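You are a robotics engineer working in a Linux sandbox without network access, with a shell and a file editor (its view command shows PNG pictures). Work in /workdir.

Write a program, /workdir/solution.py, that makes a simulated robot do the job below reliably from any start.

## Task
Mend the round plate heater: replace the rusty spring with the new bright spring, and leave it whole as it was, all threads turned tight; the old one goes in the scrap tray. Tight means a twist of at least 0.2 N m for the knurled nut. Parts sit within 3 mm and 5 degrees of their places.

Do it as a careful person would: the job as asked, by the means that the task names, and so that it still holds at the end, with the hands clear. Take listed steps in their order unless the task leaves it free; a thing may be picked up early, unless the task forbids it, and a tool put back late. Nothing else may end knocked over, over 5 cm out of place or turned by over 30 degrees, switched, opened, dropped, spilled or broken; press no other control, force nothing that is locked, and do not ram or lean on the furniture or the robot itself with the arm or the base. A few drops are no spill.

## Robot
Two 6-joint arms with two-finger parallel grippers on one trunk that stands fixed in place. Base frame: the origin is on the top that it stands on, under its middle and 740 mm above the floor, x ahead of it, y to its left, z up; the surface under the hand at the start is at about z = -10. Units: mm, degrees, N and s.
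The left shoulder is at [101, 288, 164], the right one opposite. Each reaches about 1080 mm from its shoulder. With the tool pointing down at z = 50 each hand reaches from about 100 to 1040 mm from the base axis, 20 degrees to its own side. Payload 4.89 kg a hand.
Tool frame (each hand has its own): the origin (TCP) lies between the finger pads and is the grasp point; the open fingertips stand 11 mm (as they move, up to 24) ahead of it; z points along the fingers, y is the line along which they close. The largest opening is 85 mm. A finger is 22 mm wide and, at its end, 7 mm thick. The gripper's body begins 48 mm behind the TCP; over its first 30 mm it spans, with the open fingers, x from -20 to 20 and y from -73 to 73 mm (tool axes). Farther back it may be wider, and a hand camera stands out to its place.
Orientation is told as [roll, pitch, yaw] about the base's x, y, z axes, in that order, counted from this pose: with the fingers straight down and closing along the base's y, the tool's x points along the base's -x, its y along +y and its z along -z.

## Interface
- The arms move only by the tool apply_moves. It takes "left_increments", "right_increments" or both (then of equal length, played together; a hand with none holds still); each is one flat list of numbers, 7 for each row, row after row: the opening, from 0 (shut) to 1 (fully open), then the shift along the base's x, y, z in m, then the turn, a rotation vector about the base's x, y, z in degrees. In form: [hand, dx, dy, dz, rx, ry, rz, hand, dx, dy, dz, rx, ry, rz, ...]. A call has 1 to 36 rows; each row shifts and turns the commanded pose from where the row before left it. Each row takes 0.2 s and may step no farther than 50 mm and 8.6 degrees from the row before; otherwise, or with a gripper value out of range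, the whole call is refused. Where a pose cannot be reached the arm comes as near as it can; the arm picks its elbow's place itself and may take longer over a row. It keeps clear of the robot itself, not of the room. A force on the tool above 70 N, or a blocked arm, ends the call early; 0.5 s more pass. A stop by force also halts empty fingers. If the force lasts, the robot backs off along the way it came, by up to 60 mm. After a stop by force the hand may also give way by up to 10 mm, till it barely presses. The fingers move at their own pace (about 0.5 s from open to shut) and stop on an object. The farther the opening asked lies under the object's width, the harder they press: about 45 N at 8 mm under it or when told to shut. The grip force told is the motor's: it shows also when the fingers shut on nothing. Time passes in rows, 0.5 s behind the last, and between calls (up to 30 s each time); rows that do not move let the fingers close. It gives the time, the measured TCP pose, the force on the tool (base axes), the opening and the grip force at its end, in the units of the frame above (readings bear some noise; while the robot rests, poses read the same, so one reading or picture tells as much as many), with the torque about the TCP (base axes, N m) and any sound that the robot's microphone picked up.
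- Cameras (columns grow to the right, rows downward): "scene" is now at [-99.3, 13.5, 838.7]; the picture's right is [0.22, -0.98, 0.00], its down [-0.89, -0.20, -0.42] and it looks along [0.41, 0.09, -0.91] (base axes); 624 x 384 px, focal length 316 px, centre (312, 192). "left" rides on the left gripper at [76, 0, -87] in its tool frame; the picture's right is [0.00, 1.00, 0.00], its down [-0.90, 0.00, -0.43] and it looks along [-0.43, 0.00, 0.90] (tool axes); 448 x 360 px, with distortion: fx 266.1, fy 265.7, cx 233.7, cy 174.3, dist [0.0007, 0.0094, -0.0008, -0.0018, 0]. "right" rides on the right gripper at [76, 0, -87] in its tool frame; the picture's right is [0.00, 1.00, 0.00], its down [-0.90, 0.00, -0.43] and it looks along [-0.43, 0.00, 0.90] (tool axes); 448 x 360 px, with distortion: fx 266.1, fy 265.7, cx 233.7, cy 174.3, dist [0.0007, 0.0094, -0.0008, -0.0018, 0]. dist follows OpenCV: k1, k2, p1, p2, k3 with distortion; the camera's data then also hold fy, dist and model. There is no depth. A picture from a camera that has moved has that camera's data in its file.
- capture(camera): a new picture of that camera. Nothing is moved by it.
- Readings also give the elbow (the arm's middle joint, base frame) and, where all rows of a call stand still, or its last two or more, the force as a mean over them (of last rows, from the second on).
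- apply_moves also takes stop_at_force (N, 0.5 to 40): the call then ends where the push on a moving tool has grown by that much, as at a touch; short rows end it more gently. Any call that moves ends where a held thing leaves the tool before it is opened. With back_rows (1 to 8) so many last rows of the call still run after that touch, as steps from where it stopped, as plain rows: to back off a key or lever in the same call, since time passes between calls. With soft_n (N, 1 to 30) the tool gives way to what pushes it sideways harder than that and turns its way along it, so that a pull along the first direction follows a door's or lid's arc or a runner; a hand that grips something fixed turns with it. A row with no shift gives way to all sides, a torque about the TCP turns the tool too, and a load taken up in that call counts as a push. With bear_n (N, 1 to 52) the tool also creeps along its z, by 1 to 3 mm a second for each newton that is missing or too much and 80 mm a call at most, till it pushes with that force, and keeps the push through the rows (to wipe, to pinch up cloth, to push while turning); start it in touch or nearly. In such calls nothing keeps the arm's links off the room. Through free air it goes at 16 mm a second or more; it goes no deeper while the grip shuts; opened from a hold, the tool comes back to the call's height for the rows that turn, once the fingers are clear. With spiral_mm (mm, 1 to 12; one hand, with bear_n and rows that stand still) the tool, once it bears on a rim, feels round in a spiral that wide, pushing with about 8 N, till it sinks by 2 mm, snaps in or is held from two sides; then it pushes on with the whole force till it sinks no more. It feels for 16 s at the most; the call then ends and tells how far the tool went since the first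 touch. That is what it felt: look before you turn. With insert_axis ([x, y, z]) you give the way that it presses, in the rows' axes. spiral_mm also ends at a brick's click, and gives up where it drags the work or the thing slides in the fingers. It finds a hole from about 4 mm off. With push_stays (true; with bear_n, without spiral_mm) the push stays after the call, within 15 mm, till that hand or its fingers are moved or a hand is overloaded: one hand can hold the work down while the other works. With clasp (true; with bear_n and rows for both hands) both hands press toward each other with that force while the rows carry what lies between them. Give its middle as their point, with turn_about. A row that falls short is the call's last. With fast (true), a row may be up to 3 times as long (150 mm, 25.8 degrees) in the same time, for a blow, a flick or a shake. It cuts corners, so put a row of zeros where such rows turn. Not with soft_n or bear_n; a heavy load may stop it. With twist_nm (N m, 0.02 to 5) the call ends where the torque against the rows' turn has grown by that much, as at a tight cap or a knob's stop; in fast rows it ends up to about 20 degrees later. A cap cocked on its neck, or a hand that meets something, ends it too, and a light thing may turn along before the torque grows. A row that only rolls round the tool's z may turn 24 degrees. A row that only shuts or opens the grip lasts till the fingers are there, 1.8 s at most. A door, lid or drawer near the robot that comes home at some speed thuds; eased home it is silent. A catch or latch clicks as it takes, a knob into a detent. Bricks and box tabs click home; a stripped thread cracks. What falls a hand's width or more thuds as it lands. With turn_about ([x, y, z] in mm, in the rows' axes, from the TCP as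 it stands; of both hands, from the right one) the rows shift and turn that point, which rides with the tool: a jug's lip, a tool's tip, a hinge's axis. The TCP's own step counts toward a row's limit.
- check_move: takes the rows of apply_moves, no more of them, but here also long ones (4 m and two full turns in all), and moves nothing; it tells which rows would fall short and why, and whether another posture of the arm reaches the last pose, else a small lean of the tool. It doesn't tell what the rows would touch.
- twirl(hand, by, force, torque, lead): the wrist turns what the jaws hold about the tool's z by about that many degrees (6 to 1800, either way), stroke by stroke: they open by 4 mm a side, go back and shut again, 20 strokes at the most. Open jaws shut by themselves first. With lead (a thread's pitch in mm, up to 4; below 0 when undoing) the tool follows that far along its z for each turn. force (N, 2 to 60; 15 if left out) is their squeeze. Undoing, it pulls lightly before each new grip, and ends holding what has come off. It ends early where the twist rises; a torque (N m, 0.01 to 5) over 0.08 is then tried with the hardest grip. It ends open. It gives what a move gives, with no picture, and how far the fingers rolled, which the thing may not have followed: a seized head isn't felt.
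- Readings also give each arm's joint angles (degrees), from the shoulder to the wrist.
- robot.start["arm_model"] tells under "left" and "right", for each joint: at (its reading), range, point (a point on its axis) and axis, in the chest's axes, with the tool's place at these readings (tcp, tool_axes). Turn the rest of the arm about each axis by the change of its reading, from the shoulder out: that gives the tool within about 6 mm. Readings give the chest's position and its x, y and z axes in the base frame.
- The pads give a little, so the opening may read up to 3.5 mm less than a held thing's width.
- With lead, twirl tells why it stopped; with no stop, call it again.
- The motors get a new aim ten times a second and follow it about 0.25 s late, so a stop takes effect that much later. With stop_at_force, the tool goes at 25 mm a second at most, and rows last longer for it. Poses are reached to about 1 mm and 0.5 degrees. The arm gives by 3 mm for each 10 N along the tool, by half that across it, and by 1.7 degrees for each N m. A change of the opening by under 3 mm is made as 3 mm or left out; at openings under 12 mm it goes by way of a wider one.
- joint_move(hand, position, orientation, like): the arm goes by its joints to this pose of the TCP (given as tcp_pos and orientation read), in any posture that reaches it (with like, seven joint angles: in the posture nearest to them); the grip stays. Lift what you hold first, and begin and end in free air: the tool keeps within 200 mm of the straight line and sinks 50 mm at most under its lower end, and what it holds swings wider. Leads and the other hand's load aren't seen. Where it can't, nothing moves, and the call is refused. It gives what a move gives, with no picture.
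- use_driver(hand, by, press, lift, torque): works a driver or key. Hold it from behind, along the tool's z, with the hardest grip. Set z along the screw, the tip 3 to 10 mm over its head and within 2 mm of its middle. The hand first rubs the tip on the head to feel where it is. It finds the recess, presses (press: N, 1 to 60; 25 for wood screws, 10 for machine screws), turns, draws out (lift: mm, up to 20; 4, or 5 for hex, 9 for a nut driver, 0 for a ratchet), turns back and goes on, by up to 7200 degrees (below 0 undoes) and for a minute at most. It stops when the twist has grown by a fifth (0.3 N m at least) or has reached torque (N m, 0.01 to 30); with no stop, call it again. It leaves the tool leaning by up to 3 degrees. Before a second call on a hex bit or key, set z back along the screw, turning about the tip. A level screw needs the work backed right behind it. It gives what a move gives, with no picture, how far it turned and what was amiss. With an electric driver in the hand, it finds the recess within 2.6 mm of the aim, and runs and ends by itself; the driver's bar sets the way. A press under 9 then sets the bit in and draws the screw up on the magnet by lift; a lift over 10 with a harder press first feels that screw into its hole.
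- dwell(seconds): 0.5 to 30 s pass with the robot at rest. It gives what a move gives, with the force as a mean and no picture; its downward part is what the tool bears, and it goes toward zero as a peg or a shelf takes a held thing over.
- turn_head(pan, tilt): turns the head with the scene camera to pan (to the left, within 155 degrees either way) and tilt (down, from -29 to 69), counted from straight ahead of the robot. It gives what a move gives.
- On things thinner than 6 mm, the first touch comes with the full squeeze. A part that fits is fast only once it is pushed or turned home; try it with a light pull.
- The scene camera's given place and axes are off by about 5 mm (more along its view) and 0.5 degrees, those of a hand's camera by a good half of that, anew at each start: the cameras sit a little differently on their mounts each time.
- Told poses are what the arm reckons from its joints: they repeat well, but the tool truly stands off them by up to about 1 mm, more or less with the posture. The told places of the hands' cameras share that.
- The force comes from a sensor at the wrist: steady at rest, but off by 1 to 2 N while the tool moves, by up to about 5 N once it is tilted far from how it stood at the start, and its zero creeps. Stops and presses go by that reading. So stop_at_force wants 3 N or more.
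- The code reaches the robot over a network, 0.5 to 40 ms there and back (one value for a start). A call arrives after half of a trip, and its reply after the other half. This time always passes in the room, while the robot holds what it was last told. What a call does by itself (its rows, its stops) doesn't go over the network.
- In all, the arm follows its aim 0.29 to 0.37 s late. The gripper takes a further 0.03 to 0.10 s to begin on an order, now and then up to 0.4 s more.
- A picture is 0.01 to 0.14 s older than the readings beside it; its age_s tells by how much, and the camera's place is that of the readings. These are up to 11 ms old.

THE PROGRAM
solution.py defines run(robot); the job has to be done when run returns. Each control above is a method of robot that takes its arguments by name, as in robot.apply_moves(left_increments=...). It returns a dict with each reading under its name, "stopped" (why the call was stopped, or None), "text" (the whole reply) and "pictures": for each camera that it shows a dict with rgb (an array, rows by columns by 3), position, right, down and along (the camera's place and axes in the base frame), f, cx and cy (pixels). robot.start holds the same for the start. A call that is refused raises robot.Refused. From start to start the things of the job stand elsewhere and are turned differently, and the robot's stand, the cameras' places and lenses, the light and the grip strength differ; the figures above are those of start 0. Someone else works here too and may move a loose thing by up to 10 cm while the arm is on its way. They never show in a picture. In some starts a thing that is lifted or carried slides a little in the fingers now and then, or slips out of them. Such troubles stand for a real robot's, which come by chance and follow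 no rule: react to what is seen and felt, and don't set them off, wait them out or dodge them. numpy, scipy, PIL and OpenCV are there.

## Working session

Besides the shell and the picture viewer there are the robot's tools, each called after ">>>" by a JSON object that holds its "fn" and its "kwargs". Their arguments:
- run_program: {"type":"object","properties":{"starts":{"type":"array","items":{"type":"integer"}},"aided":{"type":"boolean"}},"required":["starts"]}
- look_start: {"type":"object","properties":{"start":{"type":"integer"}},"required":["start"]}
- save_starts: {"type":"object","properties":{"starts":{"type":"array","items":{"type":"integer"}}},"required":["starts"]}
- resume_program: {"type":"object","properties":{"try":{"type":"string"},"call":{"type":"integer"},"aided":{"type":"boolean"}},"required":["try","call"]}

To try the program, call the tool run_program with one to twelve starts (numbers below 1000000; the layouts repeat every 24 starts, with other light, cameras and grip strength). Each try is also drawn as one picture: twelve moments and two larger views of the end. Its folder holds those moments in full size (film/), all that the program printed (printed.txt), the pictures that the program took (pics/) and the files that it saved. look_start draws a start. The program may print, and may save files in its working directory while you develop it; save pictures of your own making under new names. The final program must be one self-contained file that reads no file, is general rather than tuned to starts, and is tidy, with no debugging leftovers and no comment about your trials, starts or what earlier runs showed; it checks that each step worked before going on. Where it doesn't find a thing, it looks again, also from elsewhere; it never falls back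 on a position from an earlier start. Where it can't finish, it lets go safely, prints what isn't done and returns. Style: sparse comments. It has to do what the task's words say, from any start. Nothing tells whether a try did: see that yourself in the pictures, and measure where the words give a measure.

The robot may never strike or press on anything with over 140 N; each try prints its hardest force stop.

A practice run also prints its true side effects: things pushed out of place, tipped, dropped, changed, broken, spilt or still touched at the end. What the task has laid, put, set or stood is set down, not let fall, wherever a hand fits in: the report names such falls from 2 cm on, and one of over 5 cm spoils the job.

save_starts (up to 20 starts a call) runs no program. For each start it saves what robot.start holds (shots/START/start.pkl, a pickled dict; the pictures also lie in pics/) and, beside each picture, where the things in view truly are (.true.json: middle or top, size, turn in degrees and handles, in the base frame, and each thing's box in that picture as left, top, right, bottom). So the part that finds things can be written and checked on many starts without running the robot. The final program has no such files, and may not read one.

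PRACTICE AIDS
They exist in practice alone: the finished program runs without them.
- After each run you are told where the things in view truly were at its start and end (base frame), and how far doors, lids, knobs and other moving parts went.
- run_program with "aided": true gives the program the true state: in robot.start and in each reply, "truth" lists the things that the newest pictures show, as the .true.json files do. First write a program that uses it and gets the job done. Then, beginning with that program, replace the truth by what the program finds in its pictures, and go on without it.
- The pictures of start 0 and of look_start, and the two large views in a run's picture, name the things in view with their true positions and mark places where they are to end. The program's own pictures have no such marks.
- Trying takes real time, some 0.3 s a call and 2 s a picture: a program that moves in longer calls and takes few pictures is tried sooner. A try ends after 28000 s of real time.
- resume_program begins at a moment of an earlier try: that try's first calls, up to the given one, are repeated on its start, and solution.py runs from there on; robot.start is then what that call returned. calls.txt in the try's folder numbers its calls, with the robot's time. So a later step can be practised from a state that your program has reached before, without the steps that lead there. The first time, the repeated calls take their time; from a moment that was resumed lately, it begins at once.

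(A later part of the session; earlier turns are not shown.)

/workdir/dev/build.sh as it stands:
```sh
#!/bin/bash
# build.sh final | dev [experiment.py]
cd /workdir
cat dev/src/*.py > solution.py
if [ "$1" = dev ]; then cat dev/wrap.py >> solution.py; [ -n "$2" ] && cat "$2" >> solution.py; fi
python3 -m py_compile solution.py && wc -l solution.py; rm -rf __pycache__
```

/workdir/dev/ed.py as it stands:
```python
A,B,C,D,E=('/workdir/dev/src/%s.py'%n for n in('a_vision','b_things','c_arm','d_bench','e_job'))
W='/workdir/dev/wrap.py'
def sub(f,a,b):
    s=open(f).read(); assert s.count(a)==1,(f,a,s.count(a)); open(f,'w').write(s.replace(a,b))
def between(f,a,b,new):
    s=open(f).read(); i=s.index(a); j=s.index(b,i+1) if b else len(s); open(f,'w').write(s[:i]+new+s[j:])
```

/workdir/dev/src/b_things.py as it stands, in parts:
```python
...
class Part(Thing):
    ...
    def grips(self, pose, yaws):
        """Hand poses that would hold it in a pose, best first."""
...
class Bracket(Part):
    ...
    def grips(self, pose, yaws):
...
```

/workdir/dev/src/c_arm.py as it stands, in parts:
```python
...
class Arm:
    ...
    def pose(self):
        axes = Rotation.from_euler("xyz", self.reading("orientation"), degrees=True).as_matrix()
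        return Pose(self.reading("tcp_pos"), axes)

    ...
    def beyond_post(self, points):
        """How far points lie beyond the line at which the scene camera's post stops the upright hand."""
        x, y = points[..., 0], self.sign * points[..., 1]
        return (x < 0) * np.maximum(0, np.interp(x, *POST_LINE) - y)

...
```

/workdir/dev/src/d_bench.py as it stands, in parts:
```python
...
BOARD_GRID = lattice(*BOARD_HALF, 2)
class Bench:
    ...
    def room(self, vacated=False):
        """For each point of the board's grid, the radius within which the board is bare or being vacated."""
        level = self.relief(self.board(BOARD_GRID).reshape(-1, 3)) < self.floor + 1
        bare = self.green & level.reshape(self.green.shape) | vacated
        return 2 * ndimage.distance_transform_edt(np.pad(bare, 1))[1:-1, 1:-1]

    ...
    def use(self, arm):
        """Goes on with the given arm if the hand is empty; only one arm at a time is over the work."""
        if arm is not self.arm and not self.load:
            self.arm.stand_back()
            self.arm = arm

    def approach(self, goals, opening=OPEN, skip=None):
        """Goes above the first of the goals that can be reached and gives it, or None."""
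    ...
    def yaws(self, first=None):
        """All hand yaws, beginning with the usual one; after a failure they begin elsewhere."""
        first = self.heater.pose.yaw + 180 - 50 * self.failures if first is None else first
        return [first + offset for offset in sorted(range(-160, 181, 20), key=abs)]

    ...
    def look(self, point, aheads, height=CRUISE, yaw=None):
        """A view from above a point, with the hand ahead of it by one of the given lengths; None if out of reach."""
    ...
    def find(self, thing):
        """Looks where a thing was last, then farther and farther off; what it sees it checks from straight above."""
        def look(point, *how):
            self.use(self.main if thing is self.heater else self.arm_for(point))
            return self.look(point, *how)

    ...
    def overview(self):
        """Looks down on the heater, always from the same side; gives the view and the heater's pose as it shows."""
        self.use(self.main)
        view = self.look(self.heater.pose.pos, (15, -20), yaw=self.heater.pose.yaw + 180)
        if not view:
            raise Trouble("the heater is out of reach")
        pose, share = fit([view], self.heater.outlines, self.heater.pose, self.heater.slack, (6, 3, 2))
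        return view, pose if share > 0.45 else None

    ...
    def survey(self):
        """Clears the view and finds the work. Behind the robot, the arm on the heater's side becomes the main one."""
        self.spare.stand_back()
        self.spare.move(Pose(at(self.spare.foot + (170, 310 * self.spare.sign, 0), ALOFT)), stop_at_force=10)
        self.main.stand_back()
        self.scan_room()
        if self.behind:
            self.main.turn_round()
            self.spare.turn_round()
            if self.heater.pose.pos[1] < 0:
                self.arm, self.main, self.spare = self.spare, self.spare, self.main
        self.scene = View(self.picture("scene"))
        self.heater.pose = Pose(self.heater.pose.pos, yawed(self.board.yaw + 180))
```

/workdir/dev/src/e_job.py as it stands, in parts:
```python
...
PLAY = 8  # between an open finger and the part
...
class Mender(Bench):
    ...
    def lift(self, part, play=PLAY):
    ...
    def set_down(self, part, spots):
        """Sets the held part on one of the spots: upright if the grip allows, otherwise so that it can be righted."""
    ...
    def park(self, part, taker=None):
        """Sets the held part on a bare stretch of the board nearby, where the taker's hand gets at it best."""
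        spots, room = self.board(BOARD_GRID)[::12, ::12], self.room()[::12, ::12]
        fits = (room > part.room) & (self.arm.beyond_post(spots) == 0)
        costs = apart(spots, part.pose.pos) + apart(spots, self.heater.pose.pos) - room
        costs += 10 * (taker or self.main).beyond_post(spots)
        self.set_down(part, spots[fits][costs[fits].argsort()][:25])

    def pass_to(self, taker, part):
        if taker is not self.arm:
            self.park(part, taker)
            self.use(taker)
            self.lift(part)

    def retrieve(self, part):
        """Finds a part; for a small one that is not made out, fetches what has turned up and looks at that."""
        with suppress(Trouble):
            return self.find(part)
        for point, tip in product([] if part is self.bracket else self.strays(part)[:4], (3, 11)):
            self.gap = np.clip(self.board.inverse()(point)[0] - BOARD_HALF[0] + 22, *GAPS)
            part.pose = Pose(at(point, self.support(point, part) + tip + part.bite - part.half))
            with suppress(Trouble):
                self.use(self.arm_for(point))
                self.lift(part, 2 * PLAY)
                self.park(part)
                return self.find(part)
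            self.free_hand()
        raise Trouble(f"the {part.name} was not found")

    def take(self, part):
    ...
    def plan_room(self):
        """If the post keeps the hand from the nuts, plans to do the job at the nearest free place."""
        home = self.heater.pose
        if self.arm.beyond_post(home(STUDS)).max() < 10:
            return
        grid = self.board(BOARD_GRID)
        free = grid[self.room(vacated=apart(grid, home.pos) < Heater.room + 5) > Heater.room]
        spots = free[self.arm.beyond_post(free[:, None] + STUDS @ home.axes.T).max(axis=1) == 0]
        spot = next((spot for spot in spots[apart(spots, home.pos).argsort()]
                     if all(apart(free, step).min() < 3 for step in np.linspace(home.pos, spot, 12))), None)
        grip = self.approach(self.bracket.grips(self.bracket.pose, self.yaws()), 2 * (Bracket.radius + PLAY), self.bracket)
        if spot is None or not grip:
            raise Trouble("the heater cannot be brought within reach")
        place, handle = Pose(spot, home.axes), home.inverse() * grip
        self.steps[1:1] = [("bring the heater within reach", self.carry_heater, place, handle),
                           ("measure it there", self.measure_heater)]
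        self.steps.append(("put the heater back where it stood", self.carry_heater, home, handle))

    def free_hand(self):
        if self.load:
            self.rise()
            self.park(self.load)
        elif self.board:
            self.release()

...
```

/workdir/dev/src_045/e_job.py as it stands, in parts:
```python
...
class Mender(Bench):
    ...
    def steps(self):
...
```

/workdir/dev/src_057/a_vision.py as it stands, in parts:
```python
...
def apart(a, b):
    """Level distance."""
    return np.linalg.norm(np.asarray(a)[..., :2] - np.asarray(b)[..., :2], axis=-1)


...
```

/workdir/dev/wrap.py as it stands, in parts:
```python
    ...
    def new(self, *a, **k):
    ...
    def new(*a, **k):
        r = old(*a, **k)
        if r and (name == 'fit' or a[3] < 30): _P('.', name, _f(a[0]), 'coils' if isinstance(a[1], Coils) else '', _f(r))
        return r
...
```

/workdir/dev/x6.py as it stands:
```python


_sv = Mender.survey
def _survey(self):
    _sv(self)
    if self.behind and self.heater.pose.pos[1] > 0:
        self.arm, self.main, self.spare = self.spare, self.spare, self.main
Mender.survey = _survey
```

>>> {"fn": "run_program", "kwargs": {"starts": [8064,8091,8083], "aided": true}}

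```text
start 8064: the program ran to its end; ended at 127 s after 181 calls; force stops 0; side effects: none; picture: runs/059_start8064/film.png
truly, at the start (base frame, mm): round plate heater middle [-297.0, 20.0, 47.0], turned 87.0 degrees; spring bracket middle [-279.0, 19.0, 87.0], turned 87.0 degrees; knurled nut middle [-240.0, 17.0, 82.0], turned 87.0 degrees; knurled nut middle [-316.0, 66.0, 82.0], turned 87.0 degrees; knurled nut middle [-321.0, -24.0, 82.0], turned 87.0 degrees; scrap tray top [-111.0, 175.0, 12.0], turned 4.0 degrees; hole punch lever middle [561.0, 789.0, 84.0], turned to -0.0 degrees (shut 0.0, open 16.0); hole punch middle [563.0, 799.0, 45.0], turned -14.0 degrees; stapler arm middle [381.0, 891.0, 67.0], turned to -0.0 degrees (shut 0.0, open 9.0); stapler middle [379.0, 891.0, 42.0], turned 4.0 degrees; printer power key middle [748.0, 791.0, 86.0], slid to -0.0 (shut 0.0, open 2.0); printer print key middle [751.0, 831.0, 100.0], slid to -0.0 (shut 0.0, open 2.0)
truly, at the end (base frame, mm): round plate heater middle [-297.0, 20.0, 47.0], turned 87.0 degrees; bright spring middle [-135.0, 91.0, 24.0], turned 150.0 degrees; bright spring middle [-316.0, 66.0, 52.0], turned 87.0 degrees; bright spring middle [-321.0, -24.0, 52.0], turned 87.0 degrees; spring bracket middle [-279.0, 19.0, 87.0], turned 87.0 degrees; knurled nut middle [-240.0, 17.0, 82.0], turned 87.0 degrees; knurled nut middle [-316.0, 66.0, 82.0], turned 87.0 degrees; knurled nut middle [-321.0, -24.0, 82.0], turned 87.0 degrees; rusty spring middle [-240.0, 17.0, 52.0], turned 87.0 degrees; scrap tray top [-111.0, 175.0, 12.0], turned 4.0 degrees; scrap tray middle [-111.0, 175.0, 20.0], turned 4.0 degrees
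truly, parts that move: hole punch lever turns from 0 (shut) to 16 (open) degrees: -0 at the start, -0 to -0 on the way, -0 at the end; stapler arm turns from 0 (shut) to 9 (open) degrees: -0 at the start, -0 to -0 on the way, -0 at the end; printer power key slides from 0 (shut) to 2 (open) mm: -0 at the start, -0 to -0 on the way, -0 at the end; printer print key slides from 0 (shut) to 2 (open) mm: -0 at the start, -0 to -0 on the way, -0 at the end
Stopped because the fingers cannot get round the heater's knob. Not done: bring the heater within reach; measure it there; take off nut 1; take off nut 2; take off nut 3; take off the bracket; pick out the rusty spring; put the rusty spring in the scrap tray; put on the new spring; put back the bracket; screw nut 1 tight; screw nut 2 tight; screw nut 3 tight; put the heater back where it stood.
real 118 s, 181 calls, 23 pictures, 87 refusals

start 8091: the program ran to its end; ended at 431 s after 315 calls; force stops 0; side effects: none; picture: runs/059_start8091/film.png
truly, at the start (base frame, mm): round plate heater middle [-272.0, 12.0, 45.0], turned 77.0 degrees; spring bracket middle [-255.0, 8.0, 85.0], turned 77.0 degrees; knurled nut middle [-303.0, -27.0, 80.0], turned 77.0 degrees; scrap tray top [-171.0, 156.0, 10.0], turned -169.0 degrees; hole punch lever middle [591.0, 734.0, 82.0], turned to -0.0 degrees (shut 0.0, open 16.0); stapler arm middle [412.0, 840.0, 65.0], turned to -0.0 degrees (shut 0.0, open 9.0); hole punch middle [593.0, 744.0, 43.0], turned -15.0 degrees; stapler middle [411.0, 840.0, 40.0], turned 3.0 degrees
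truly, at the end (base frame, mm): round plate heater middle [-323.0, -65.0, 45.0], turned 77.0 degrees; bright spring middle [-151.0, 6.0, 22.0], turned -29.0 degrees; bright spring middle [-334.0, -16.0, 50.0], turned 77.0 degrees; bright spring middle [-354.0, -104.0, 50.0], turned 77.0 degrees; spring bracket middle [-306.0, -69.0, 85.0], turned 77.0 degrees; knurled nut middle [-250.0, -176.0, 14.0], turned -122.0 degrees; knurled nut middle [-348.0, -188.0, 14.0], turned -110.0 degrees; knurled nut middle [-306.0, -241.0, 14.0], turned -99.0 degrees; rusty spring middle [-268.0, -78.0, 50.0], turned 77.0 degrees; scrap tray top [-171.0, 156.0, 10.0], turned -169.0 degrees; scrap tray middle [-171.0, 156.0, 18.0], turned -169.0 degrees
truly, parts that move: hole punch lever turns from 0 (shut) to 16 (open) degrees: -0 at the start, -0 to -0 on the way, -0 at the end; stapler arm turns from 0 (shut) to 9 (open) degrees: -0 at the start, -0 to -0 on the way, -0 at the end
Stopped because there is no place for the bracket. Not done: take off the bracket; pick out the rusty spring; put the rusty spring in the scrap tray; put on the new spring; put back the bracket; screw nut 1 tight; screw nut 2 tight; screw nut 3 tight; put the heater back where it stood.
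real 612 s, 315 calls, 33 pictures, 84 refusals

start 8083: the program ran to its end; ended at 840 s after 500 calls; force stops 0; side effects: none; picture: runs/059_start8083/film.png
truly, at the start (base frame, mm): round plate heater middle [-197.0, -99.0, 47.0], turned 78.0 degrees; bright spring middle [-56.0, -179.0, 15.0], turned 27.0 degrees; spring bracket middle [-179.0, -103.0, 87.0], turned 78.0 degrees; knurled nut middle [-141.0, -111.0, 82.0], turned 78.0 degrees; knurled nut middle [-208.0, -51.0, 82.0], turned 78.0 degrees; knurled nut middle [-226.0, -139.0, 82.0], turned 78.0 degrees; scrap tray top [-148.0, 104.0, 12.0], turned 92.0 degrees
truly, at the end (base frame, mm): round plate heater middle [-196.0, -101.0, 47.0], turned 78.0 degrees; bright spring middle [-140.0, -111.0, 52.0], turned 26.0 degrees; bright spring middle [-207.0, -52.0, 52.0], turned 78.0 degrees; bright spring middle [-225.0, -140.0, 52.0], turned 78.0 degrees; spring bracket middle [-179.0, -103.0, 87.0], turned 78.0 degrees; knurled nut middle [-140.0, -112.0, 82.0], turned -126.0 degrees; knurled nut middle [-207.0, -52.0, 82.0], turned -103.0 degrees; knurled nut middle [-225.0, -140.0, 82.0], turned -128.0 degrees; rusty spring middle [-146.0, 100.0, 28.0], turned -21.0 degrees; scrap tray top [-147.0, 104.0, 12.0], turned 92.0 degrees
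truly, parts that move: hole punch lever turns from 0 (shut) to 16 (open) degrees: -0 at the start, -0 to -0 on the way, -0 at the end; stapler arm turns from 0 (shut) to 9 (open) degrees: -0 at the start, -0 to -0 on the way, -0 at the end
real 1194 s, 500 calls, 53 pictures, 53 refusals
```

```bash
cd /workdir && sed -n '/^> plan_room/,$p' runs/059_start8064/log.txt | head -16 | cut -c1-190; tail -3 runs/059_start8064/refused.txt | cut -c1-260; sed -n '/^> lay_out/,/^< lay_out/p' runs/059_start8064/log.txt | grep "< find" | cut -c1-160; sed -n '/> pass_to/,/< pass_to/p' runs/059_start8083/log.txt | head -30 | cut -c1-170
```

```text
> plan_room
 m#147 t106 (-289.9 21.4 157.5|-143.1 L15.0) 40 -> (-289.2 21.7 157.2|-143.2 L15.0) F [0.2 0.3 -0.9] T-0.06,0.05,0.04 w40.4 
< plan_room  
> carry_heater (-301.6 64.7 7.5|-3.1) (2.6 2.2 104.0|-140.0 L15.0)
 > check_heater
  m#149 t110 (-289.9 21.4 390.0|-143.1 L15.0) (-235.4 367.8 390.0|-170.0) -> (-234.8 368.1 390.0|-169.9) F [0.6 0.3 0.0] T-0.04,0.05,0.00 w40.4 
  m#151R t114 (-307.6 -19.2 157.5|176.8 L15.2) 85 -> (-307.3 -19.1 157.4|176.8 L15.2) F [0.3 -0.2 0.1] T0.01,0.02,0.03 w85.2 
  . fit [v19]  [(-292.9 19.1 7.5|-2.4),0.69]
 < check_heater v19 
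! carry_heater Trouble("the fingers cannot get round the heater's knob")
m#155R t115 (-307.6 -19.2 157.5|176.8 L15.2) pace=25 -> (-307.3 -19.1 157.5|176.8 L15.2) F [-0.1 -0.1 0.1] T-0.01,-0.03,0.01 w85.2 
> carry_heater (-301.6 64.7 7.5|-3.1) (2.6 2.2 104.0|-140.0 L15.0)
 > check_heater
  m#157R t116 (-307.7 -19.1 157.5|176.7 L15.2) 85 -> (-307.3 -19.1 157.5|176.8 L15.2) F [0.1 -0.3 0.0] T0.03,0.01,0.01 w85.2 
  . fit [v20]  [(-293.0 19.1 7.5|-2.4),0.68]
 < check_heater v20 
172 right hand would fall short: row 11, 12, 13, 14 (row 11: the arm would meet the robot's body; short by 95.0 mm and 4.0 degrees; no clear posture reaches the last pose from here; it does with the tool turned by [23.0, 17.0, -8.0] degrees about the base axes
177 right hand would fall short: row 2, 3, 4, 5, 6 (row 2: the arm would meet the robot's body; short by 5.0 mm and 5.0 degrees; no clear posture reaches the last pose from here; it does with the tool turned by [23.0, 17.0, -8.0] degrees about the base axes)
178 right hand would fall short: row 11, 12, 13, 14 (row 11: the arm would meet the robot's body; short by 95.0 mm and 4.0 degrees; no clear posture reaches the last pose from here; it does with the tool turned by [23.0, 17.0, -8.0] degrees about the base axes
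 < find  (-112.8 173.7 7.5|3.2) true [-111.0, 175.0, 12.0] 4.0/None
 < find  (-137.5 89.7 23.5|0.0) true [-135.0, 91.0, 24.0] 150.0/0
 > pass_to . rusty spring
  > park rusty spring .
   > set_down rusty spring [-357.9 -108.9 7.6]
    m#193R t391 (-140.6 -111.1 157.6|168.4) (-358.1 -108.8 157.6|168.4) -> (-357.6 -109.0 157.1|168.5) F [1.3 0.0 -0.4] T0.02,0.19,0.00 w18.9 
    > lower (-358.1 -108.8 45.4|168.4)
     m#194R t396 (-358.1 -108.8 53.4|168.4) pace=5 stop=4 -> (-358.0 -108.5 53.7|168.5 L0.4) F [0.2 0.3 0.6] T-0.03,0.03,0.01 w18.9 
     m#195R t398 (-358.1 -108.8 33.4|168.4) pace=2 stop=4 -> (-358.2 -108.7 46.0|168.5 L0.4) F [0.1 -0.1 1.3] T0.03,0.02,0.02 w18.9 row 7 (right hand): TOUCH
    < lower 0.60 
    m#196R t399 30.90 -> (-358.2 -108.7 45.9|168.5 L0.4) F [0.0 -0.1 0.6] T0.03,0.00,0.03 w30.8 
    m#197R t401 (-358.1 -108.8 157.6|168.4) pace=25 -> (-357.7 -108.9 157.5|168.5 L0.4) F [0.0 -0.6 0.1] T0.08,-0.01,0.01 w30.8 
   < set_down  (-358.0 -108.7 24.2|-11.6)
  < park  (-358.0 -108.7 24.2|-11.6)
  m#199R t404 (-358.1 -108.8 390.0|168.4) (-235.5 -367.8 390.0|170.0) -> (-234.8 -368.0 389.4|169.8 L0.4) F [0.0 -0.5 0.4] T0.07,-0.01,-0.01 w30.8 
  > lift rusty spring
   m#253 t410 (-357.9 -105.4 157.6|-91.6 L15.0) 34.50 -> (-357.7 -105.8 157.5|-91.6 L14.7) F [-0.1 0.2 0.2] T-0.02,-0.02,0.02 w34.5 
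   > lower (-357.9 -105.4 48.2|-91.6 L15.0)
    m#254 t415 (-357.9 -105.4 56.2|-91.6 L15.0) pace=5 stop=4 -> (-358.1 -106.0 56.2|-91.6 L14.7) F [-0.8 -0.6 0.9] T0.09,-0.13,0.06 w34.5 
    m#255 t417 (-357.9 -105.4 48.2|-91.6 L15.0) pace=2 stop=4 -> (-357.9 -106.1 48.0|-91.6 L14.7) F [-0.7 -0.3 0.6] T0.04,-0.13,0.04 w34.5 
   < lower -0.23 
   m#256 t418 0 -> (-358.0 -106.1 48.0|-91.6 L14.7) F [-0.6 -0.3 0.7] T0.07,-0.10,0.04 w18.9 
   m#257 t420 (-357.9 -105.4 85.2|-91.6 L15.0) pace=5 stop=10 -> (-357.9 -106.0 85.7|-91.6 L14.7) F [-0.2 0.0 -0.4] T-0.03,-0.04,0.00 w18.9 
   m#258 t421 (-357.9 -105.4 157.6|-91.6 L15.0) pace=25 -> (-357.9 -105.7 157.8|-91.6 L14.7) F [-0.5 -0.1 -0.4] T0.01,-0.07,0.02 w18.9 
  < lift  (-358.1 -108.3 134.0|-11.6) grip (-3.5 0.0 -23.7|79.6 L14.7)
 < pass_to  
  > pass_to . new spring
  < pass_to  
  > pass_to . bracket
  < pass_to  
   > pass_to . knurled nut
   < pass_to  
```

```bash
cd /workdir/dev && python3 - <<'EOF'
from ed import *
sub(D, """        self.use(self.main)
        view = self.look(self.heater.pose.pos, (15, -20)""", """        view = self.look(self.heater.pose.pos, (15, -20)""")
sub(E, """                    self.free_hand()
                return step""", """                    self.free_hand()
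                self.use(self.main)
                return step""")
s=open(E).read()
i=s.index("        spots, room = self.board(BOARD_GRID)[::12"); j=s.index("    def pass_to(")
s=s[:i]+'''        spots, room = self.board(BOARD_GRID)[::12, ::12].reshape(-1, 3), self.room()[::12, ::12].ravel()
        room[self.arm.beyond_post(spots) > 0] = 0
        costs = apart(spots, part.pose.pos) + apart(spots, self.heater.pose.pos) - room
        costs += 10 * (taker or self.main).beyond_post(spots)
        if part is not self.bracket:  # which may need the roomiest stretch
            costs += 500 * (apart(spots, spots[room.argmax()]) < Bracket.room + 20)
        order = costs.argsort()
        self.set_down(part, spots[order[room[order] > part.room]][:25])

'''+s[j:]
open(E,'w').write(s)
sub(E, """        grip = self.approach(self.bracket.grips(self.bracket.pose, self.yaws()), 2 * (Bracket.radius + PLAY), self.bracket)
""", """        grips = self.bracket.grips(self.bracket.pose, self.yaws())
        grip = self.approach(grips, 2 * (Bracket.radius + PLAY), self.bracket)
""")
EOF
cd /workdir; dev/build.sh dev dev/x6.py
```

```text
1342 solution.py
```

>>> {"fn": "run_program", "kwargs": {"starts": [8064,8091], "aided": true}}

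```text
start 8064: the program ran to its end; ended at 439 s after 314 calls; force stops 0; side effects: none; picture: runs/060_start8064/film.png
truly, at the start (base frame, mm): round plate heater middle [-297.0, 20.0, 47.0], turned 87.0 degrees; spring bracket middle [-279.0, 19.0, 87.0], turned 87.0 degrees; knurled nut middle [-240.0, 17.0, 82.0], turned 87.0 degrees; knurled nut middle [-316.0, 66.0, 82.0], turned 87.0 degrees; knurled nut middle [-321.0, -24.0, 82.0], turned 87.0 degrees; scrap tray top [-111.0, 175.0, 12.0], turned 4.0 degrees; hole punch lever middle [561.0, 789.0, 84.0], turned to -0.0 degrees (shut 0.0, open 16.0); hole punch middle [563.0, 799.0, 45.0], turned -14.0 degrees; stapler arm middle [381.0, 891.0, 67.0], turned to -0.0 degrees (shut 0.0, open 9.0); stapler middle [379.0, 891.0, 42.0], turned 4.0 degrees; printer power key middle [748.0, 791.0, 86.0], slid to -0.0 (shut 0.0, open 2.0); printer print key middle [751.0, 831.0, 100.0], slid to -0.0 (shut 0.0, open 2.0)
truly, at the end (base frame, mm): round plate heater middle [-320.0, -58.0, 47.0], turned 87.0 degrees; bright spring middle [-136.0, 91.0, 24.0], turned 150.0 degrees; bright spring middle [-339.0, -12.0, 52.0], turned 87.0 degrees; bright spring middle [-344.0, -102.0, 52.0], turned 87.0 degrees; spring bracket middle [-302.0, -59.0, 87.0], turned 87.0 degrees; knurled nut middle [-396.0, -164.0, 16.0], turned -80.0 degrees; knurled nut middle [-252.0, -170.0, 16.0], turned -76.0 degrees; knurled nut middle [-344.0, -102.0, 87.0], turned -88.0 degrees; rusty spring middle [-264.0, -61.0, 52.0], turned 87.0 degrees; scrap tray top [-111.0, 175.0, 12.0], turned 4.0 degrees; scrap tray middle [-111.0, 175.0, 20.0], turned 4.0 degrees
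truly, parts that move: hole punch lever turns from 0 (shut) to 16 (open) degrees: -0 at the start, -0 to -0 on the way, -0 at the end; stapler arm turns from 0 (shut) to 9 (open) degrees: -0 at the start, -0 to -0 on the way, -0 at the end; printer power key slides from 0 (shut) to 2 (open) mm: -0 at the start, -0 to -0 on the way, -0 at the end; printer print key slides from 0 (shut) to 2 (open) mm: -0 at the start, -0 to -0 on the way, -0 at the end
Stopped because there is no place for the knurled nut. Not done: take off nut 3; take off the bracket; pick out the rusty spring; put the rusty spring in the scrap tray; put on the new spring; put back the bracket; screw nut 1 tight; screw nut 2 tight; screw nut 3 tight; put the heater back where it stood.
real 645 s, 314 calls, 33 pictures, 83 refusals

start 8091: the program ran to its end; ended at 430 s after 315 calls; force stops 0; side effects: none; picture: runs/060_start8091/film.png
truly, at the start (base frame, mm): round plate heater middle [-272.0, 12.0, 45.0], turned 77.0 degrees; spring bracket middle [-255.0, 8.0, 85.0], turned 77.0 degrees; knurled nut middle [-303.0, -27.0, 80.0], turned 77.0 degrees; scrap tray top [-171.0, 156.0, 10.0], turned -169.0 degrees; hole punch lever middle [591.0, 734.0, 82.0], turned to -0.0 degrees (shut 0.0, open 16.0); stapler arm middle [412.0, 840.0, 65.0], turned to -0.0 degrees (shut 0.0, open 9.0); hole punch middle [593.0, 744.0, 43.0], turned -15.0 degrees; stapler middle [411.0, 840.0, 40.0], turned 3.0 degrees
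truly, at the end (base frame, mm): round plate heater middle [-328.0, -61.0, 45.0], turned 77.0 degrees; bright spring middle [-151.0, 6.0, 22.0], turned -29.0 degrees; bright spring middle [-338.0, -13.0, 50.0], turned 77.0 degrees; bright spring middle [-359.0, -100.0, 50.0], turned 77.0 degrees; spring bracket middle [-310.0, -65.0, 85.0], turned 77.0 degrees; knurled nut middle [-221.0, -131.0, 14.0], turned -141.0 degrees; knurled nut middle [-275.0, -173.0, 14.0], turned -112.0 degrees; knurled nut middle [-372.0, -185.0, 14.0], turned -101.0 degrees; rusty spring middle [-272.0, -74.0, 50.0], turned 77.0 degrees; scrap tray top [-171.0, 156.0, 10.0], turned -169.0 degrees; scrap tray middle [-171.0, 156.0, 18.0], turned -169.0 degrees
truly, parts that move: hole punch lever turns from 0 (shut) to 16 (open) degrees: -0 at the start, -0 to -0 on the way, -0 at the end; stapler arm turns from 0 (shut) to 9 (open) degrees: -0 at the start, -0 to -0 on the way, -0 at the end
Stopped because there is no place for the bracket. Not done: take off the bracket; pick out the rusty spring; put the rusty spring in the scrap tray; put on the new spring; put back the bracket; screw nut 1 tight; screw nut 2 tight; screw nut 3 tight; put the heater back where it stood.
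real 620 s, 315 calls, 33 pictures, 84 refusals
```

```bash
cd /workdir/dev && python3 - <<'EOF'
from ed import *
sub(D, "if self.heater.pose.pos[1] < 0:", "if self.heater.pose.pos[1] + self.board.pos[1] < 0:")
sub(D, "the arm on the heater's side becomes", "the arm on the work's side becomes")
sub(E, """        costs += 10 * (taker or self.main).beyond_post(spots)
""", """        costs += 10 * (taker or self.main).beyond_post(spots) + 30 * np.maximum(0, part.room + 3 - room)
""")
sub(E, "room[order] > part.room]]", "room[order] > part.room - 14]]")
sub(E, "costs += 500 *", "costs += 1000 *")
EOF
cd /workdir; cat > dev/x6.py <<'EOF'


_sv = Mender.survey
def _survey(self):
    _sv(self)
    if self.heater.pose.pos[0] > -283:
        self.arm, self.main, self.spare = self.spare, self.spare, self.main
    else:
        self.steps[3:3] = [('x', _misplace, self), ('y', self.lay_out)]
def _misplace(self):
    self.find(self.new); self.lift(self.new); self.pass_to(self.spare, self.new)
    self.new.tumbles = (50, 60)
    self.set_down(self.new, [np.array([-130, -170, self.floor])])
    del self.new.tumbles
    self.new.pose = None
Mender.survey = _survey
EOF
dev/build.sh dev dev/x6.py
```

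```text
1350 solution.py
```

>>> {"fn": "run_program", "kwargs": {"starts": [8064,8091], "aided": true}}

```text
start 8064: the program ran to its end; ended at 1092 s after 699 calls; force stops 0; side effects: none; picture: runs/061_start8064/film.png
truly, at the start (base frame, mm): round plate heater middle [-297.0, 20.0, 47.0], turned 87.0 degrees; spring bracket middle [-279.0, 19.0, 87.0], turned 87.0 degrees; knurled nut middle [-240.0, 17.0, 82.0], turned 87.0 degrees; knurled nut middle [-316.0, 66.0, 82.0], turned 87.0 degrees; knurled nut middle [-321.0, -24.0, 82.0], turned 87.0 degrees; scrap tray top [-111.0, 175.0, 12.0], turned 4.0 degrees; hole punch lever middle [561.0, 789.0, 84.0], turned to -0.0 degrees (shut 0.0, open 16.0); hole punch middle [563.0, 799.0, 45.0], turned -14.0 degrees; stapler arm middle [381.0, 891.0, 67.0], turned to -0.0 degrees (shut 0.0, open 9.0); stapler middle [379.0, 891.0, 42.0], turned 4.0 degrees; printer power key middle [748.0, 791.0, 86.0], slid to -0.0 (shut 0.0, open 2.0); printer print key middle [751.0, 831.0, 100.0], slid to -0.0 (shut 0.0, open 2.0)
truly, at the end (base frame, mm): round plate heater middle [-297.0, 20.0, 47.0], turned 87.0 degrees; bright spring middle [-241.0, 18.0, 52.0], turned 161.0 degrees; bright spring middle [-316.0, 67.0, 52.0], turned 87.0 degrees; bright spring middle [-321.0, -23.0, 52.0], turned 87.0 degrees; spring bracket middle [-278.0, 20.0, 87.0], turned 87.0 degrees; knurled nut middle [-240.0, 17.0, 82.0], turned -115.0 degrees; knurled nut middle [-316.0, 67.0, 82.0], turned -109.0 degrees; knurled nut middle [-321.0, -23.0, 82.0], turned -82.0 degrees; rusty spring middle [-111.0, 175.0, 28.0], turned 80.0 degrees; scrap tray top [-111.0, 175.0, 12.0], turned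 4.0 degrees; scrap tray middle [-111.0, 175.0, 20.0], turned 4.0 degrees
truly, parts that move: hole punch lever turns from 0 (shut) to 16 (open) degrees: -0 at the start, -0 to -0 on the way, -0 at the end; stapler arm turns from 0 (shut) to 9 (open) degrees: -0 at the start, -0 to -0 on the way, -0 at the end; printer power key slides from 0 (shut) to 2 (open) mm: -0 at the start, -0 to -0 on the way, -0 at the end; printer print key slides from 0 (shut) to 2 (open) mm: -0 at the start, -0 to -0 on the way, -0 at the end
real 1518 s, 699 calls, 77 pictures, 78 refusals

start 8091: the program ran to its end; ended at 945 s after 820 calls; force stops 0; side effects: none; picture: runs/061_start8091/film.png
truly, at the start (base frame, mm): round plate heater middle [-272.0, 12.0, 45.0], turned 77.0 degrees; spring bracket middle [-255.0, 8.0, 85.0], turned 77.0 degrees; knurled nut middle [-303.0, -27.0, 80.0], turned 77.0 degrees; scrap tray top [-171.0, 156.0, 10.0], turned -169.0 degrees; hole punch lever middle [591.0, 734.0, 82.0], turned to -0.0 degrees (shut 0.0, open 16.0); stapler arm middle [412.0, 840.0, 65.0], turned to -0.0 degrees (shut 0.0, open 9.0); hole punch middle [593.0, 744.0, 43.0], turned -15.0 degrees; stapler middle [411.0, 840.0, 40.0], turned 3.0 degrees
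truly, at the end (base frame, mm): round plate heater middle [-272.0, 11.0, 45.0], turned 77.0 degrees; bright spring middle [-216.0, -2.0, 50.0], turned -29.0 degrees; bright spring middle [-282.0, 60.0, 50.0], turned 77.0 degrees; bright spring middle [-302.0, -28.0, 50.0], turned 77.0 degrees; spring bracket middle [-255.0, 7.0, 85.0], turned 77.0 degrees; knurled nut middle [-216.0, -1.0, 80.0], turned -128.0 degrees; knurled nut middle [-282.0, 60.0, 80.0], turned -121.0 degrees; knurled nut middle [-302.0, -28.0, 80.0], turned -82.0 degrees; rusty spring middle [-172.0, 153.0, 26.0], turned 77.0 degrees; scrap tray top [-171.0, 156.0, 10.0], turned -169.0 degrees; scrap tray middle [-171.0, 156.0, 18.0], turned -169.0 degrees
truly, parts that move: hole punch lever turns from 0 (shut) to 16 (open) degrees: -0 at the start, -0 to -0 on the way, -0 at the end; stapler arm turns from 0 (shut) to 9 (open) degrees: -0 at the start, -0 to -0 on the way, -0 at the end
real 1382 s, 820 calls, 68 pictures, 291 refusals
```

```bash
cd /workdir && python3 dev/sm.py 061 | cut -c1-120; grep -A7 "< lower" runs/061_start8064/log.txt | grep -E "stop=10|stop=6" | grep -E "pace=1 |stop=6" | cut -c1-170; cat dev/x4.py; cat dev/dr.sh; sed -n '/def carry_heater/,/def free_hand/p' dev/src/e_job.py; awk 'length>120{print FILENAME": "FNR}' dev/src/*
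```

```text
== 061_start8064
  line 568 ! check_grip Trouble('the bracket has shifted in the fingers')
  spiral line 627 bracket
  snug True after 7 .08 .10 .09 .14 .16 .09 .11 .24 .26 .25 .34 .39 .36 .45
  snug True after 7 .07 .32 .37 .42
  snug True after 7 .00 .12 .08 .05 -.02 -.07 -.16 .01 .23 .40 .42
  Fmax 17
== 061_start8091
  snug True after 7 -.05 .30 .35 .31 .37 .48
  snug True after 7 .04 .33 .30 .35 .42
  snug True after 7 .03 .02 -.07 .15 .41 .50
  Fmax 16
 m#222 t231 (-301.2 65.1 119.6|-143.1 L15.0) pace=5 stop=6 -> (-301.9 64.8 119.5|-143.4 L15.1) F [0.4 -0.6 -17.0] T0.09,0.04,0.00 w24.8 
 m#223 t234 (-301.2 65.1 107.6|-143.1 L15.0) pace=1 stop=10 -> (-301.4 65.4 112.0|-143.4 L15.1) F [0.5 -0.4 -16.5] T0.07,0.04,0.02 w24.8 row 12 TOUCH
 m#690 t1080 (-290.3 21.5 119.6|-143.1 L15.0) pace=5 stop=6 -> (-290.0 21.6 119.1|-143.4 L14.6) F [0.2 -0.2 -16.8] T0.02,-0.01,0.00 w24.8 
 m#691 t1083 (-290.3 21.5 107.7|-143.1 L15.0) pace=1 stop=10 -> (-290.4 21.8 112.1|-143.4 L14.6) F [0.5 -0.3 -16.5] T0.01,0.00,0.02 w24.8 row 12 TOUCH
# test of the recovery: lets parts fall from the moving hand
_rng = [None]; _drops = [0]; _am2 = Arm.move
def _dropmove(self, *steps, **k):
    m = _M[0]
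    if _rng[0] is None: _rng[0] = np.random.default_rng(int(np.asarray(self.robot.start['pictures']['scene']['rgb']).sum()))
    g = _rng[0]
    if m and m.load and m.arm is self and not k and self.opening < 1 and _drops[0] < 4 and m.failures < 1:
        rows = list(self.rows(steps))
        if 3 <= len(rows) <= 30 and g.random() < (0.3 if m.load in m.nuts else 0.25):
            i = int(g.integers(0, len(rows) - 1)); _drops[0] += 1
            rows = (rows + [(np.zeros(7), rows[-1][1]) for _ in range(4)])[:i + 4]
            for row, _ in rows[i:i + 3]: row[0] = (self.width + 5) / OPEN
            self.reply = self.robot.apply_moves(**self.increments(rows)); self.aim = self.pose; _am(self, 0)
            _P('DROP', m.load.name, _f(rows[i][1]), _f(self.pose), 'call', _C[0], 'view', _N[0])
            return 'the held thing left the tool'
    return _am2(self, *steps, **k)
Arm.move = _dropmove
#!/bin/bash
# drops, what was found after them, and troubles
for d in /workdir/runs/$1_start*; do echo "== ${d##*/}"; python3 - $d/log.txt <<'P'
import sys
L=open(sys.argv[1]).read().split('\n');want=False
for i,l in enumerate(L):
    s=l.strip()
    if s.startswith('DROP'): print(i+1,s);want=True
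    elif s.startswith('!') and not L[i-1].strip().startswith(('!','DROP')): print(i+1,'  ',s[:110]);want=True
    elif want and (s.startswith('< find') or s.startswith('< sits True')): print(i+1,'     ',s);want=False
    elif s.startswith('Traceback'): print(*L[i:][-5:],sep='\n')
P
done
    def carry_heater(self, place, handle):
        """Carries the whole heater by its knob, just clear of the board; handle is the hand's pose on it."""
        self.check_heater()
        goal = self.approach([self.heater.pose * handle], 2 * (Bracket.radius + PLAY), self.bracket)
        if not goal or self.lower(goal) > 3:
            raise Trouble("the fingers cannot get round the heater's knob")
        self.move(0, goal.raised(8), pace=2)
        self.move((place * handle).raised(8), pace=5, stop_at_force=6)
        self.move(self.arm.aim.raised(goal.pos[2] - 4 - self.arm.aim.pos[2]), pace=1, stop_at_force=10)
        landed = self.arm.aim * handle.inverse()
        self.heater_moved(self.heater.pose, Pose(at(landed.pos, self.floor), yawed(landed.yaw)))
        self.release()
        self.check_heater()
        if apart(self.heater.pose.pos, place.pos) > 5:
            raise Trouble("the heater did not come along")

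    def plan_room(self):
        """If the post keeps the hand from the nuts, plans to do the job at the nearest free place."""
        home = self.heater.pose
        if self.arm.beyond_post(home(STUDS)).max() < 10:
            return
        grid = self.board(BOARD_GRID)
        free = grid[self.room(vacated=apart(grid, home.pos) < Heater.room + 5) > Heater.room]
        spots = free[self.arm.beyond_post(free[:, None] + STUDS @ home.axes.T).max(axis=1) == 0]
        spot = next((spot for spot in spots[apart(spots, home.pos).argsort()]
                     if all(apart(free, step).min() < 3 for step in np.linspace(home.pos, spot, 12))), None)
        grips = self.bracket.grips(self.bracket.pose, self.yaws())
        grip = self.approach(grips, 2 * (Bracket.radius + PLAY), self.bracket)
        if spot is None or not grip:
            raise Trouble("the heater cannot be brought within reach")
        place, handle = Pose(spot, home.axes), home.inverse() * grip
        self.steps[1:1] = [("bring the heater within reach", self.carry_heater, place, handle),
                           ("measure it there", self.measure_heater)]
        self.steps.append(("put the heater back where it stood", self.carry_heater, home, handle))

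    def free_hand(self):
```

```bash
cd /workdir && cp -r dev/src dev/src_061 && dev/build.sh dev dev/x4.py
```

```text
1351 solution.py
```

>>> {"fn": "run_program", "kwargs": {"starts": [8001,8006,8010,8013,8028,8061], "aided": true}}

```text
start 8001: the program ran to its end; ended at 949 s after 600 calls; force stops 0; side effects: none; picture: runs/062_start8001/film.png
truly, at the start (base frame, mm): round plate heater middle [319.0, 58.0, 45.0], turned -139.0 degrees; bright spring middle [81.0, 222.0, 13.0], turned -4.0 degrees; spring bracket middle [307.0, 72.0, 85.0], turned -139.0 degrees; knurled nut middle [282.0, 101.0, 80.0], turned -139.0 degrees; knurled nut middle [299.0, 12.0, 80.0], turned -139.0 degrees; knurled nut middle [367.0, 72.0, 80.0], turned -139.0 degrees; scrap tray top [189.0, -107.0, 10.0], turned -104.0 degrees; leaflet middle [604.0, -16.0, 129.0], turned -104.0 degrees; green project board middle [333.0, 53.0, 8.0], turned -104.0 degrees; scrap tray middle [189.0, -107.0, 18.0], turned -104.0 degrees
truly, at the end (base frame, mm): round plate heater middle [317.0, 60.0, 45.0], turned -139.0 degrees; bright spring middle [297.0, 15.0, 50.0], turned -139.0 degrees; bright spring middle [365.0, 75.0, 50.0], turned -138.0 degrees; spring bracket middle [306.0, 73.0, 85.0], turned -139.0 degrees; knurled nut middle [280.0, 103.0, 80.0], turned 157.0 degrees; knurled nut middle [297.0, 15.0, 80.0], turned 18.0 degrees; knurled nut middle [365.0, 74.0, 80.0], turned 40.0 degrees; rusty spring middle [189.0, -106.0, 26.0], turned -138.0 degrees; scrap tray top [189.0, -106.0, 10.0], turned -104.0 degrees
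real 1355 s, 600 calls, 71 pictures, 54 refusals

start 8006: the program ran to its end; ended at 832 s after 489 calls; force stops 0; side effects: none; picture: runs/062_start8006/film.png
truly, at the start (base frame, mm): round plate heater middle [306.0, 48.0, 48.0], turned -65.0 degrees; bright spring middle [71.0, 91.0, 15.0], turned -76.0 degrees; spring bracket middle [289.0, 41.0, 87.0], turned -65.0 degrees; knurled nut middle [254.0, 24.0, 82.0], turned -65.0 degrees; knurled nut middle [344.0, 16.0, 82.0], turned -65.0 degrees; knurled nut middle [306.0, 98.0, 82.0], turned -65.0 degrees; scrap tray top [133.0, -160.0, 12.0], turned -99.0 degrees; leaflet middle [546.0, -3.0, 132.0], turned -99.0 degrees
truly, at the end (base frame, mm): round plate heater middle [305.0, 49.0, 48.0], turned -65.0 degrees; bright spring middle [343.0, 17.0, 52.0], turned -65.0 degrees; bright spring middle [305.0, 100.0, 52.0], turned -65.0 degrees; spring bracket middle [289.0, 42.0, 87.0], turned -65.0 degrees; knurled nut middle [253.0, 26.0, 82.0], turned 94.0 degrees; knurled nut middle [343.0, 17.0, 82.0], turned 94.0 degrees; knurled nut middle [306.0, 99.0, 82.0], turned -86.0 degrees; rusty spring middle [133.0, -161.0, 28.0], turned -65.0 degrees; scrap tray top [133.0, -160.0, 12.0], turned -99.0 degrees
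real 1241 s, 489 calls, 58 pictures, 0 refusals

start 8010: the program ran to its end; ended at 1020 s after 623 calls; force stops 0; side effects: none; picture: runs/062_start8010/film.png
truly, at the start (base frame, mm): round plate heater middle [352.0, 2.0, 40.0], turned -80.0 degrees; bright spring middle [234.0, 56.0, 16.0], turned -1.0 degrees; bright spring middle [380.0, -39.0, 44.0], turned -80.0 degrees; spring bracket middle [334.0, -2.0, 79.0], turned -80.0 degrees; knurled nut middle [295.0, -8.0, 74.0], turned -80.0 degrees; knurled nut middle [380.0, -39.0, 74.0], turned -80.0 degrees; knurled nut middle [364.0, 50.0, 74.0], turned -80.0 degrees; scrap tray top [112.0, -25.0, 3.0], turned 67.0 degrees; leaflet middle [583.0, -63.0, 124.0], turned -103.0 degrees; green project board middle [307.0, 11.0, 3.0], turned -103.0 degrees
truly, at the end (base frame, mm): round plate heater middle [353.0, 1.0, 40.0], turned -80.0 degrees; bright spring middle [381.0, -41.0, 44.0], turned -80.0 degrees; bright spring middle [366.0, 49.0, 44.0], turned -80.0 degrees; spring bracket middle [335.0, -2.0, 79.0], turned -80.0 degrees; knurled nut middle [297.0, -9.0, 74.0], turned -58.0 degrees; knurled nut middle [381.0, -40.0, 74.0], turned 93.0 degrees; knurled nut middle [366.0, 49.0, 74.0], turned -109.0 degrees; rusty spring middle [106.0, -24.0, 18.0], turned -82.0 degrees; scrap tray top [111.0, -25.0, 2.0], turned 68.0 degrees
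real 1479 s, 623 calls, 81 pictures, 2 refusals

start 8013: the program ran to its end; ended at 1526 s after 2995 calls; force stops 0; side effects: none; picture: runs/062_start8013/film.png
truly, at the start (base frame, mm): round plate heater middle [404.0, 19.0, 45.0], turned -123.0 degrees; bright spring middle [243.0, 94.0, 21.0], turned 171.0 degrees; bright spring middle [396.0, -30.0, 49.0], turned -123.0 degrees; bright spring middle [446.0, 45.0, 49.0], turned -123.0 degrees; spring bracket middle [388.0, 29.0, 84.0], turned -123.0 degrees; knurled nut middle [356.0, 51.0, 79.0], turned -123.0 degrees; knurled nut middle [396.0, -30.0, 79.0], turned -123.0 degrees; knurled nut middle [446.0, 45.0, 79.0], turned -123.0 degrees; scrap tray top [166.0, -38.0, 8.0], turned 115.0 degrees; leaflet middle [620.0, -113.0, 129.0], turned -98.0 degrees; green project board middle [346.0, -31.0, 7.0], turned -99.0 degrees
truly, at the end (base frame, mm): round plate heater middle [401.0, 19.0, 45.0], turned -122.0 degrees; bright spring middle [395.0, -31.0, 49.0], turned -122.0 degrees; bright spring middle [445.0, 46.0, 49.0], turned -123.0 degrees; spring bracket middle [386.0, 29.0, 84.0], turned -122.0 degrees; knurled nut middle [353.0, 49.0, 79.0], turned 74.0 degrees; knurled nut middle [395.0, -30.0, 79.0], turned 81.0 degrees; knurled nut middle [443.0, 46.0, 79.0], turned 79.0 degrees; rusty spring middle [160.0, -38.0, 23.0], turned -121.0 degrees; scrap tray top [165.0, -38.0, 8.0], turned 115.0 degrees
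real 2392 s, 2987 calls, 183 pictures, 2010 refusals

start 8028: the program ran to its end; ended at 538 s after 1322 calls; force stops 0; side effects: none; picture: runs/062_start8028/film.png
truly, at the start (base frame, mm): round plate heater middle [395.0, 5.0, 41.0], turned -45.0 degrees; bright spring middle [152.0, -22.0, 1.0], turned 80.0 degrees; spring bracket middle [382.0, -8.0, 80.0], turned -45.0 degrees; knurled nut middle [355.0, -36.0, 75.0], turned -45.0 degrees; knurled nut middle [442.0, -12.0, 75.0], turned -45.0 degrees; knurled nut middle [378.0, 51.0, 75.0], turned -45.0 degrees; scrap tray top [220.0, -186.0, 5.0], turned -98.0 degrees; leaflet middle [636.0, -43.0, 125.0], turned -97.0 degrees; scrap tray middle [220.0, -186.0, 14.0], turned -98.0 degrees; green project board middle [345.0, -12.0, 4.0], turned -98.0 degrees
truly, at the end (base frame, mm): round plate heater middle [395.0, 7.0, 41.0], turned -45.0 degrees; bright spring middle [243.0, -33.0, 17.0], turned -165.0 degrees; bright spring middle [442.0, -10.0, 45.0], turned -45.0 degrees; spring bracket middle [382.0, -6.0, 80.0], turned -45.0 degrees; knurled nut middle [308.0, -91.0, 9.0], turned 138.0 degrees; knurled nut middle [421.0, -154.0, 9.0], turned -48.0 degrees; knurled nut middle [378.0, 53.0, 75.0], turned -45.0 degrees; scrap tray top [220.0, -186.0, 5.0], turned -98.0 degrees
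Stopped because the heater is out of reach. Not done: take off nut 3; take off the bracket; pick out the rusty spring; put the rusty spring in the scrap tray; put on the new spring; put back the bracket; screw nut 1 tight; screw nut 2 tight; screw nut 3 tight.
real 854 s, 1322 calls, 52 pictures, 1020 refusals

start 8061: the program ran to its end; ended at 878 s after 543 calls; force stops 0; side effects: none; picture: runs/062_start8061/film.png
truly, at the start (base frame, mm): round plate heater middle [376.0, 175.0, 40.0], turned -123.0 degrees; bright spring middle [216.0, 250.0, 16.0], turned 171.0 degrees; bright spring middle [369.0, 126.0, 44.0], turned -123.0 degrees; spring bracket middle [361.0, 185.0, 79.0], turned -123.0 degrees; knurled nut middle [329.0, 206.0, 74.0], turned -123.0 degrees; knurled nut middle [369.0, 126.0, 74.0], turned -123.0 degrees; knurled nut middle [419.0, 201.0, 74.0], turned -123.0 degrees; rusty spring middle [329.0, 206.0, 44.0], turned -123.0 degrees; scrap tray top [139.0, 117.0, 4.0], turned 115.0 degrees; leaflet middle [593.0, 43.0, 124.0], turned -98.0 degrees; green project board middle [318.0, 124.0, 3.0], turned -99.0 degrees; scrap tray middle [138.0, 118.0, 12.0], turned 115.0 degrees
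truly, at the end (base frame, mm): round plate heater middle [375.0, 175.0, 40.0], turned -123.0 degrees; bright spring middle [367.0, 126.0, 44.0], turned -124.0 degrees; bright spring middle [417.0, 201.0, 44.0], turned -123.0 degrees; spring bracket middle [371.0, 165.0, 79.0], turned -3.0 degrees; knurled nut middle [327.0, 207.0, 74.0], turned 127.0 degrees; knurled nut middle [367.0, 126.0, 74.0], turned 54.0 degrees; knurled nut middle [417.0, 201.0, 74.0], turned 60.0 degrees; rusty spring middle [134.0, 118.0, 19.0], turned -120.0 degrees; scrap tray top [138.0, 118.0, 4.0], turned 115.0 degrees
real 1310 s, 543 calls, 62 pictures, 52 refusals
```

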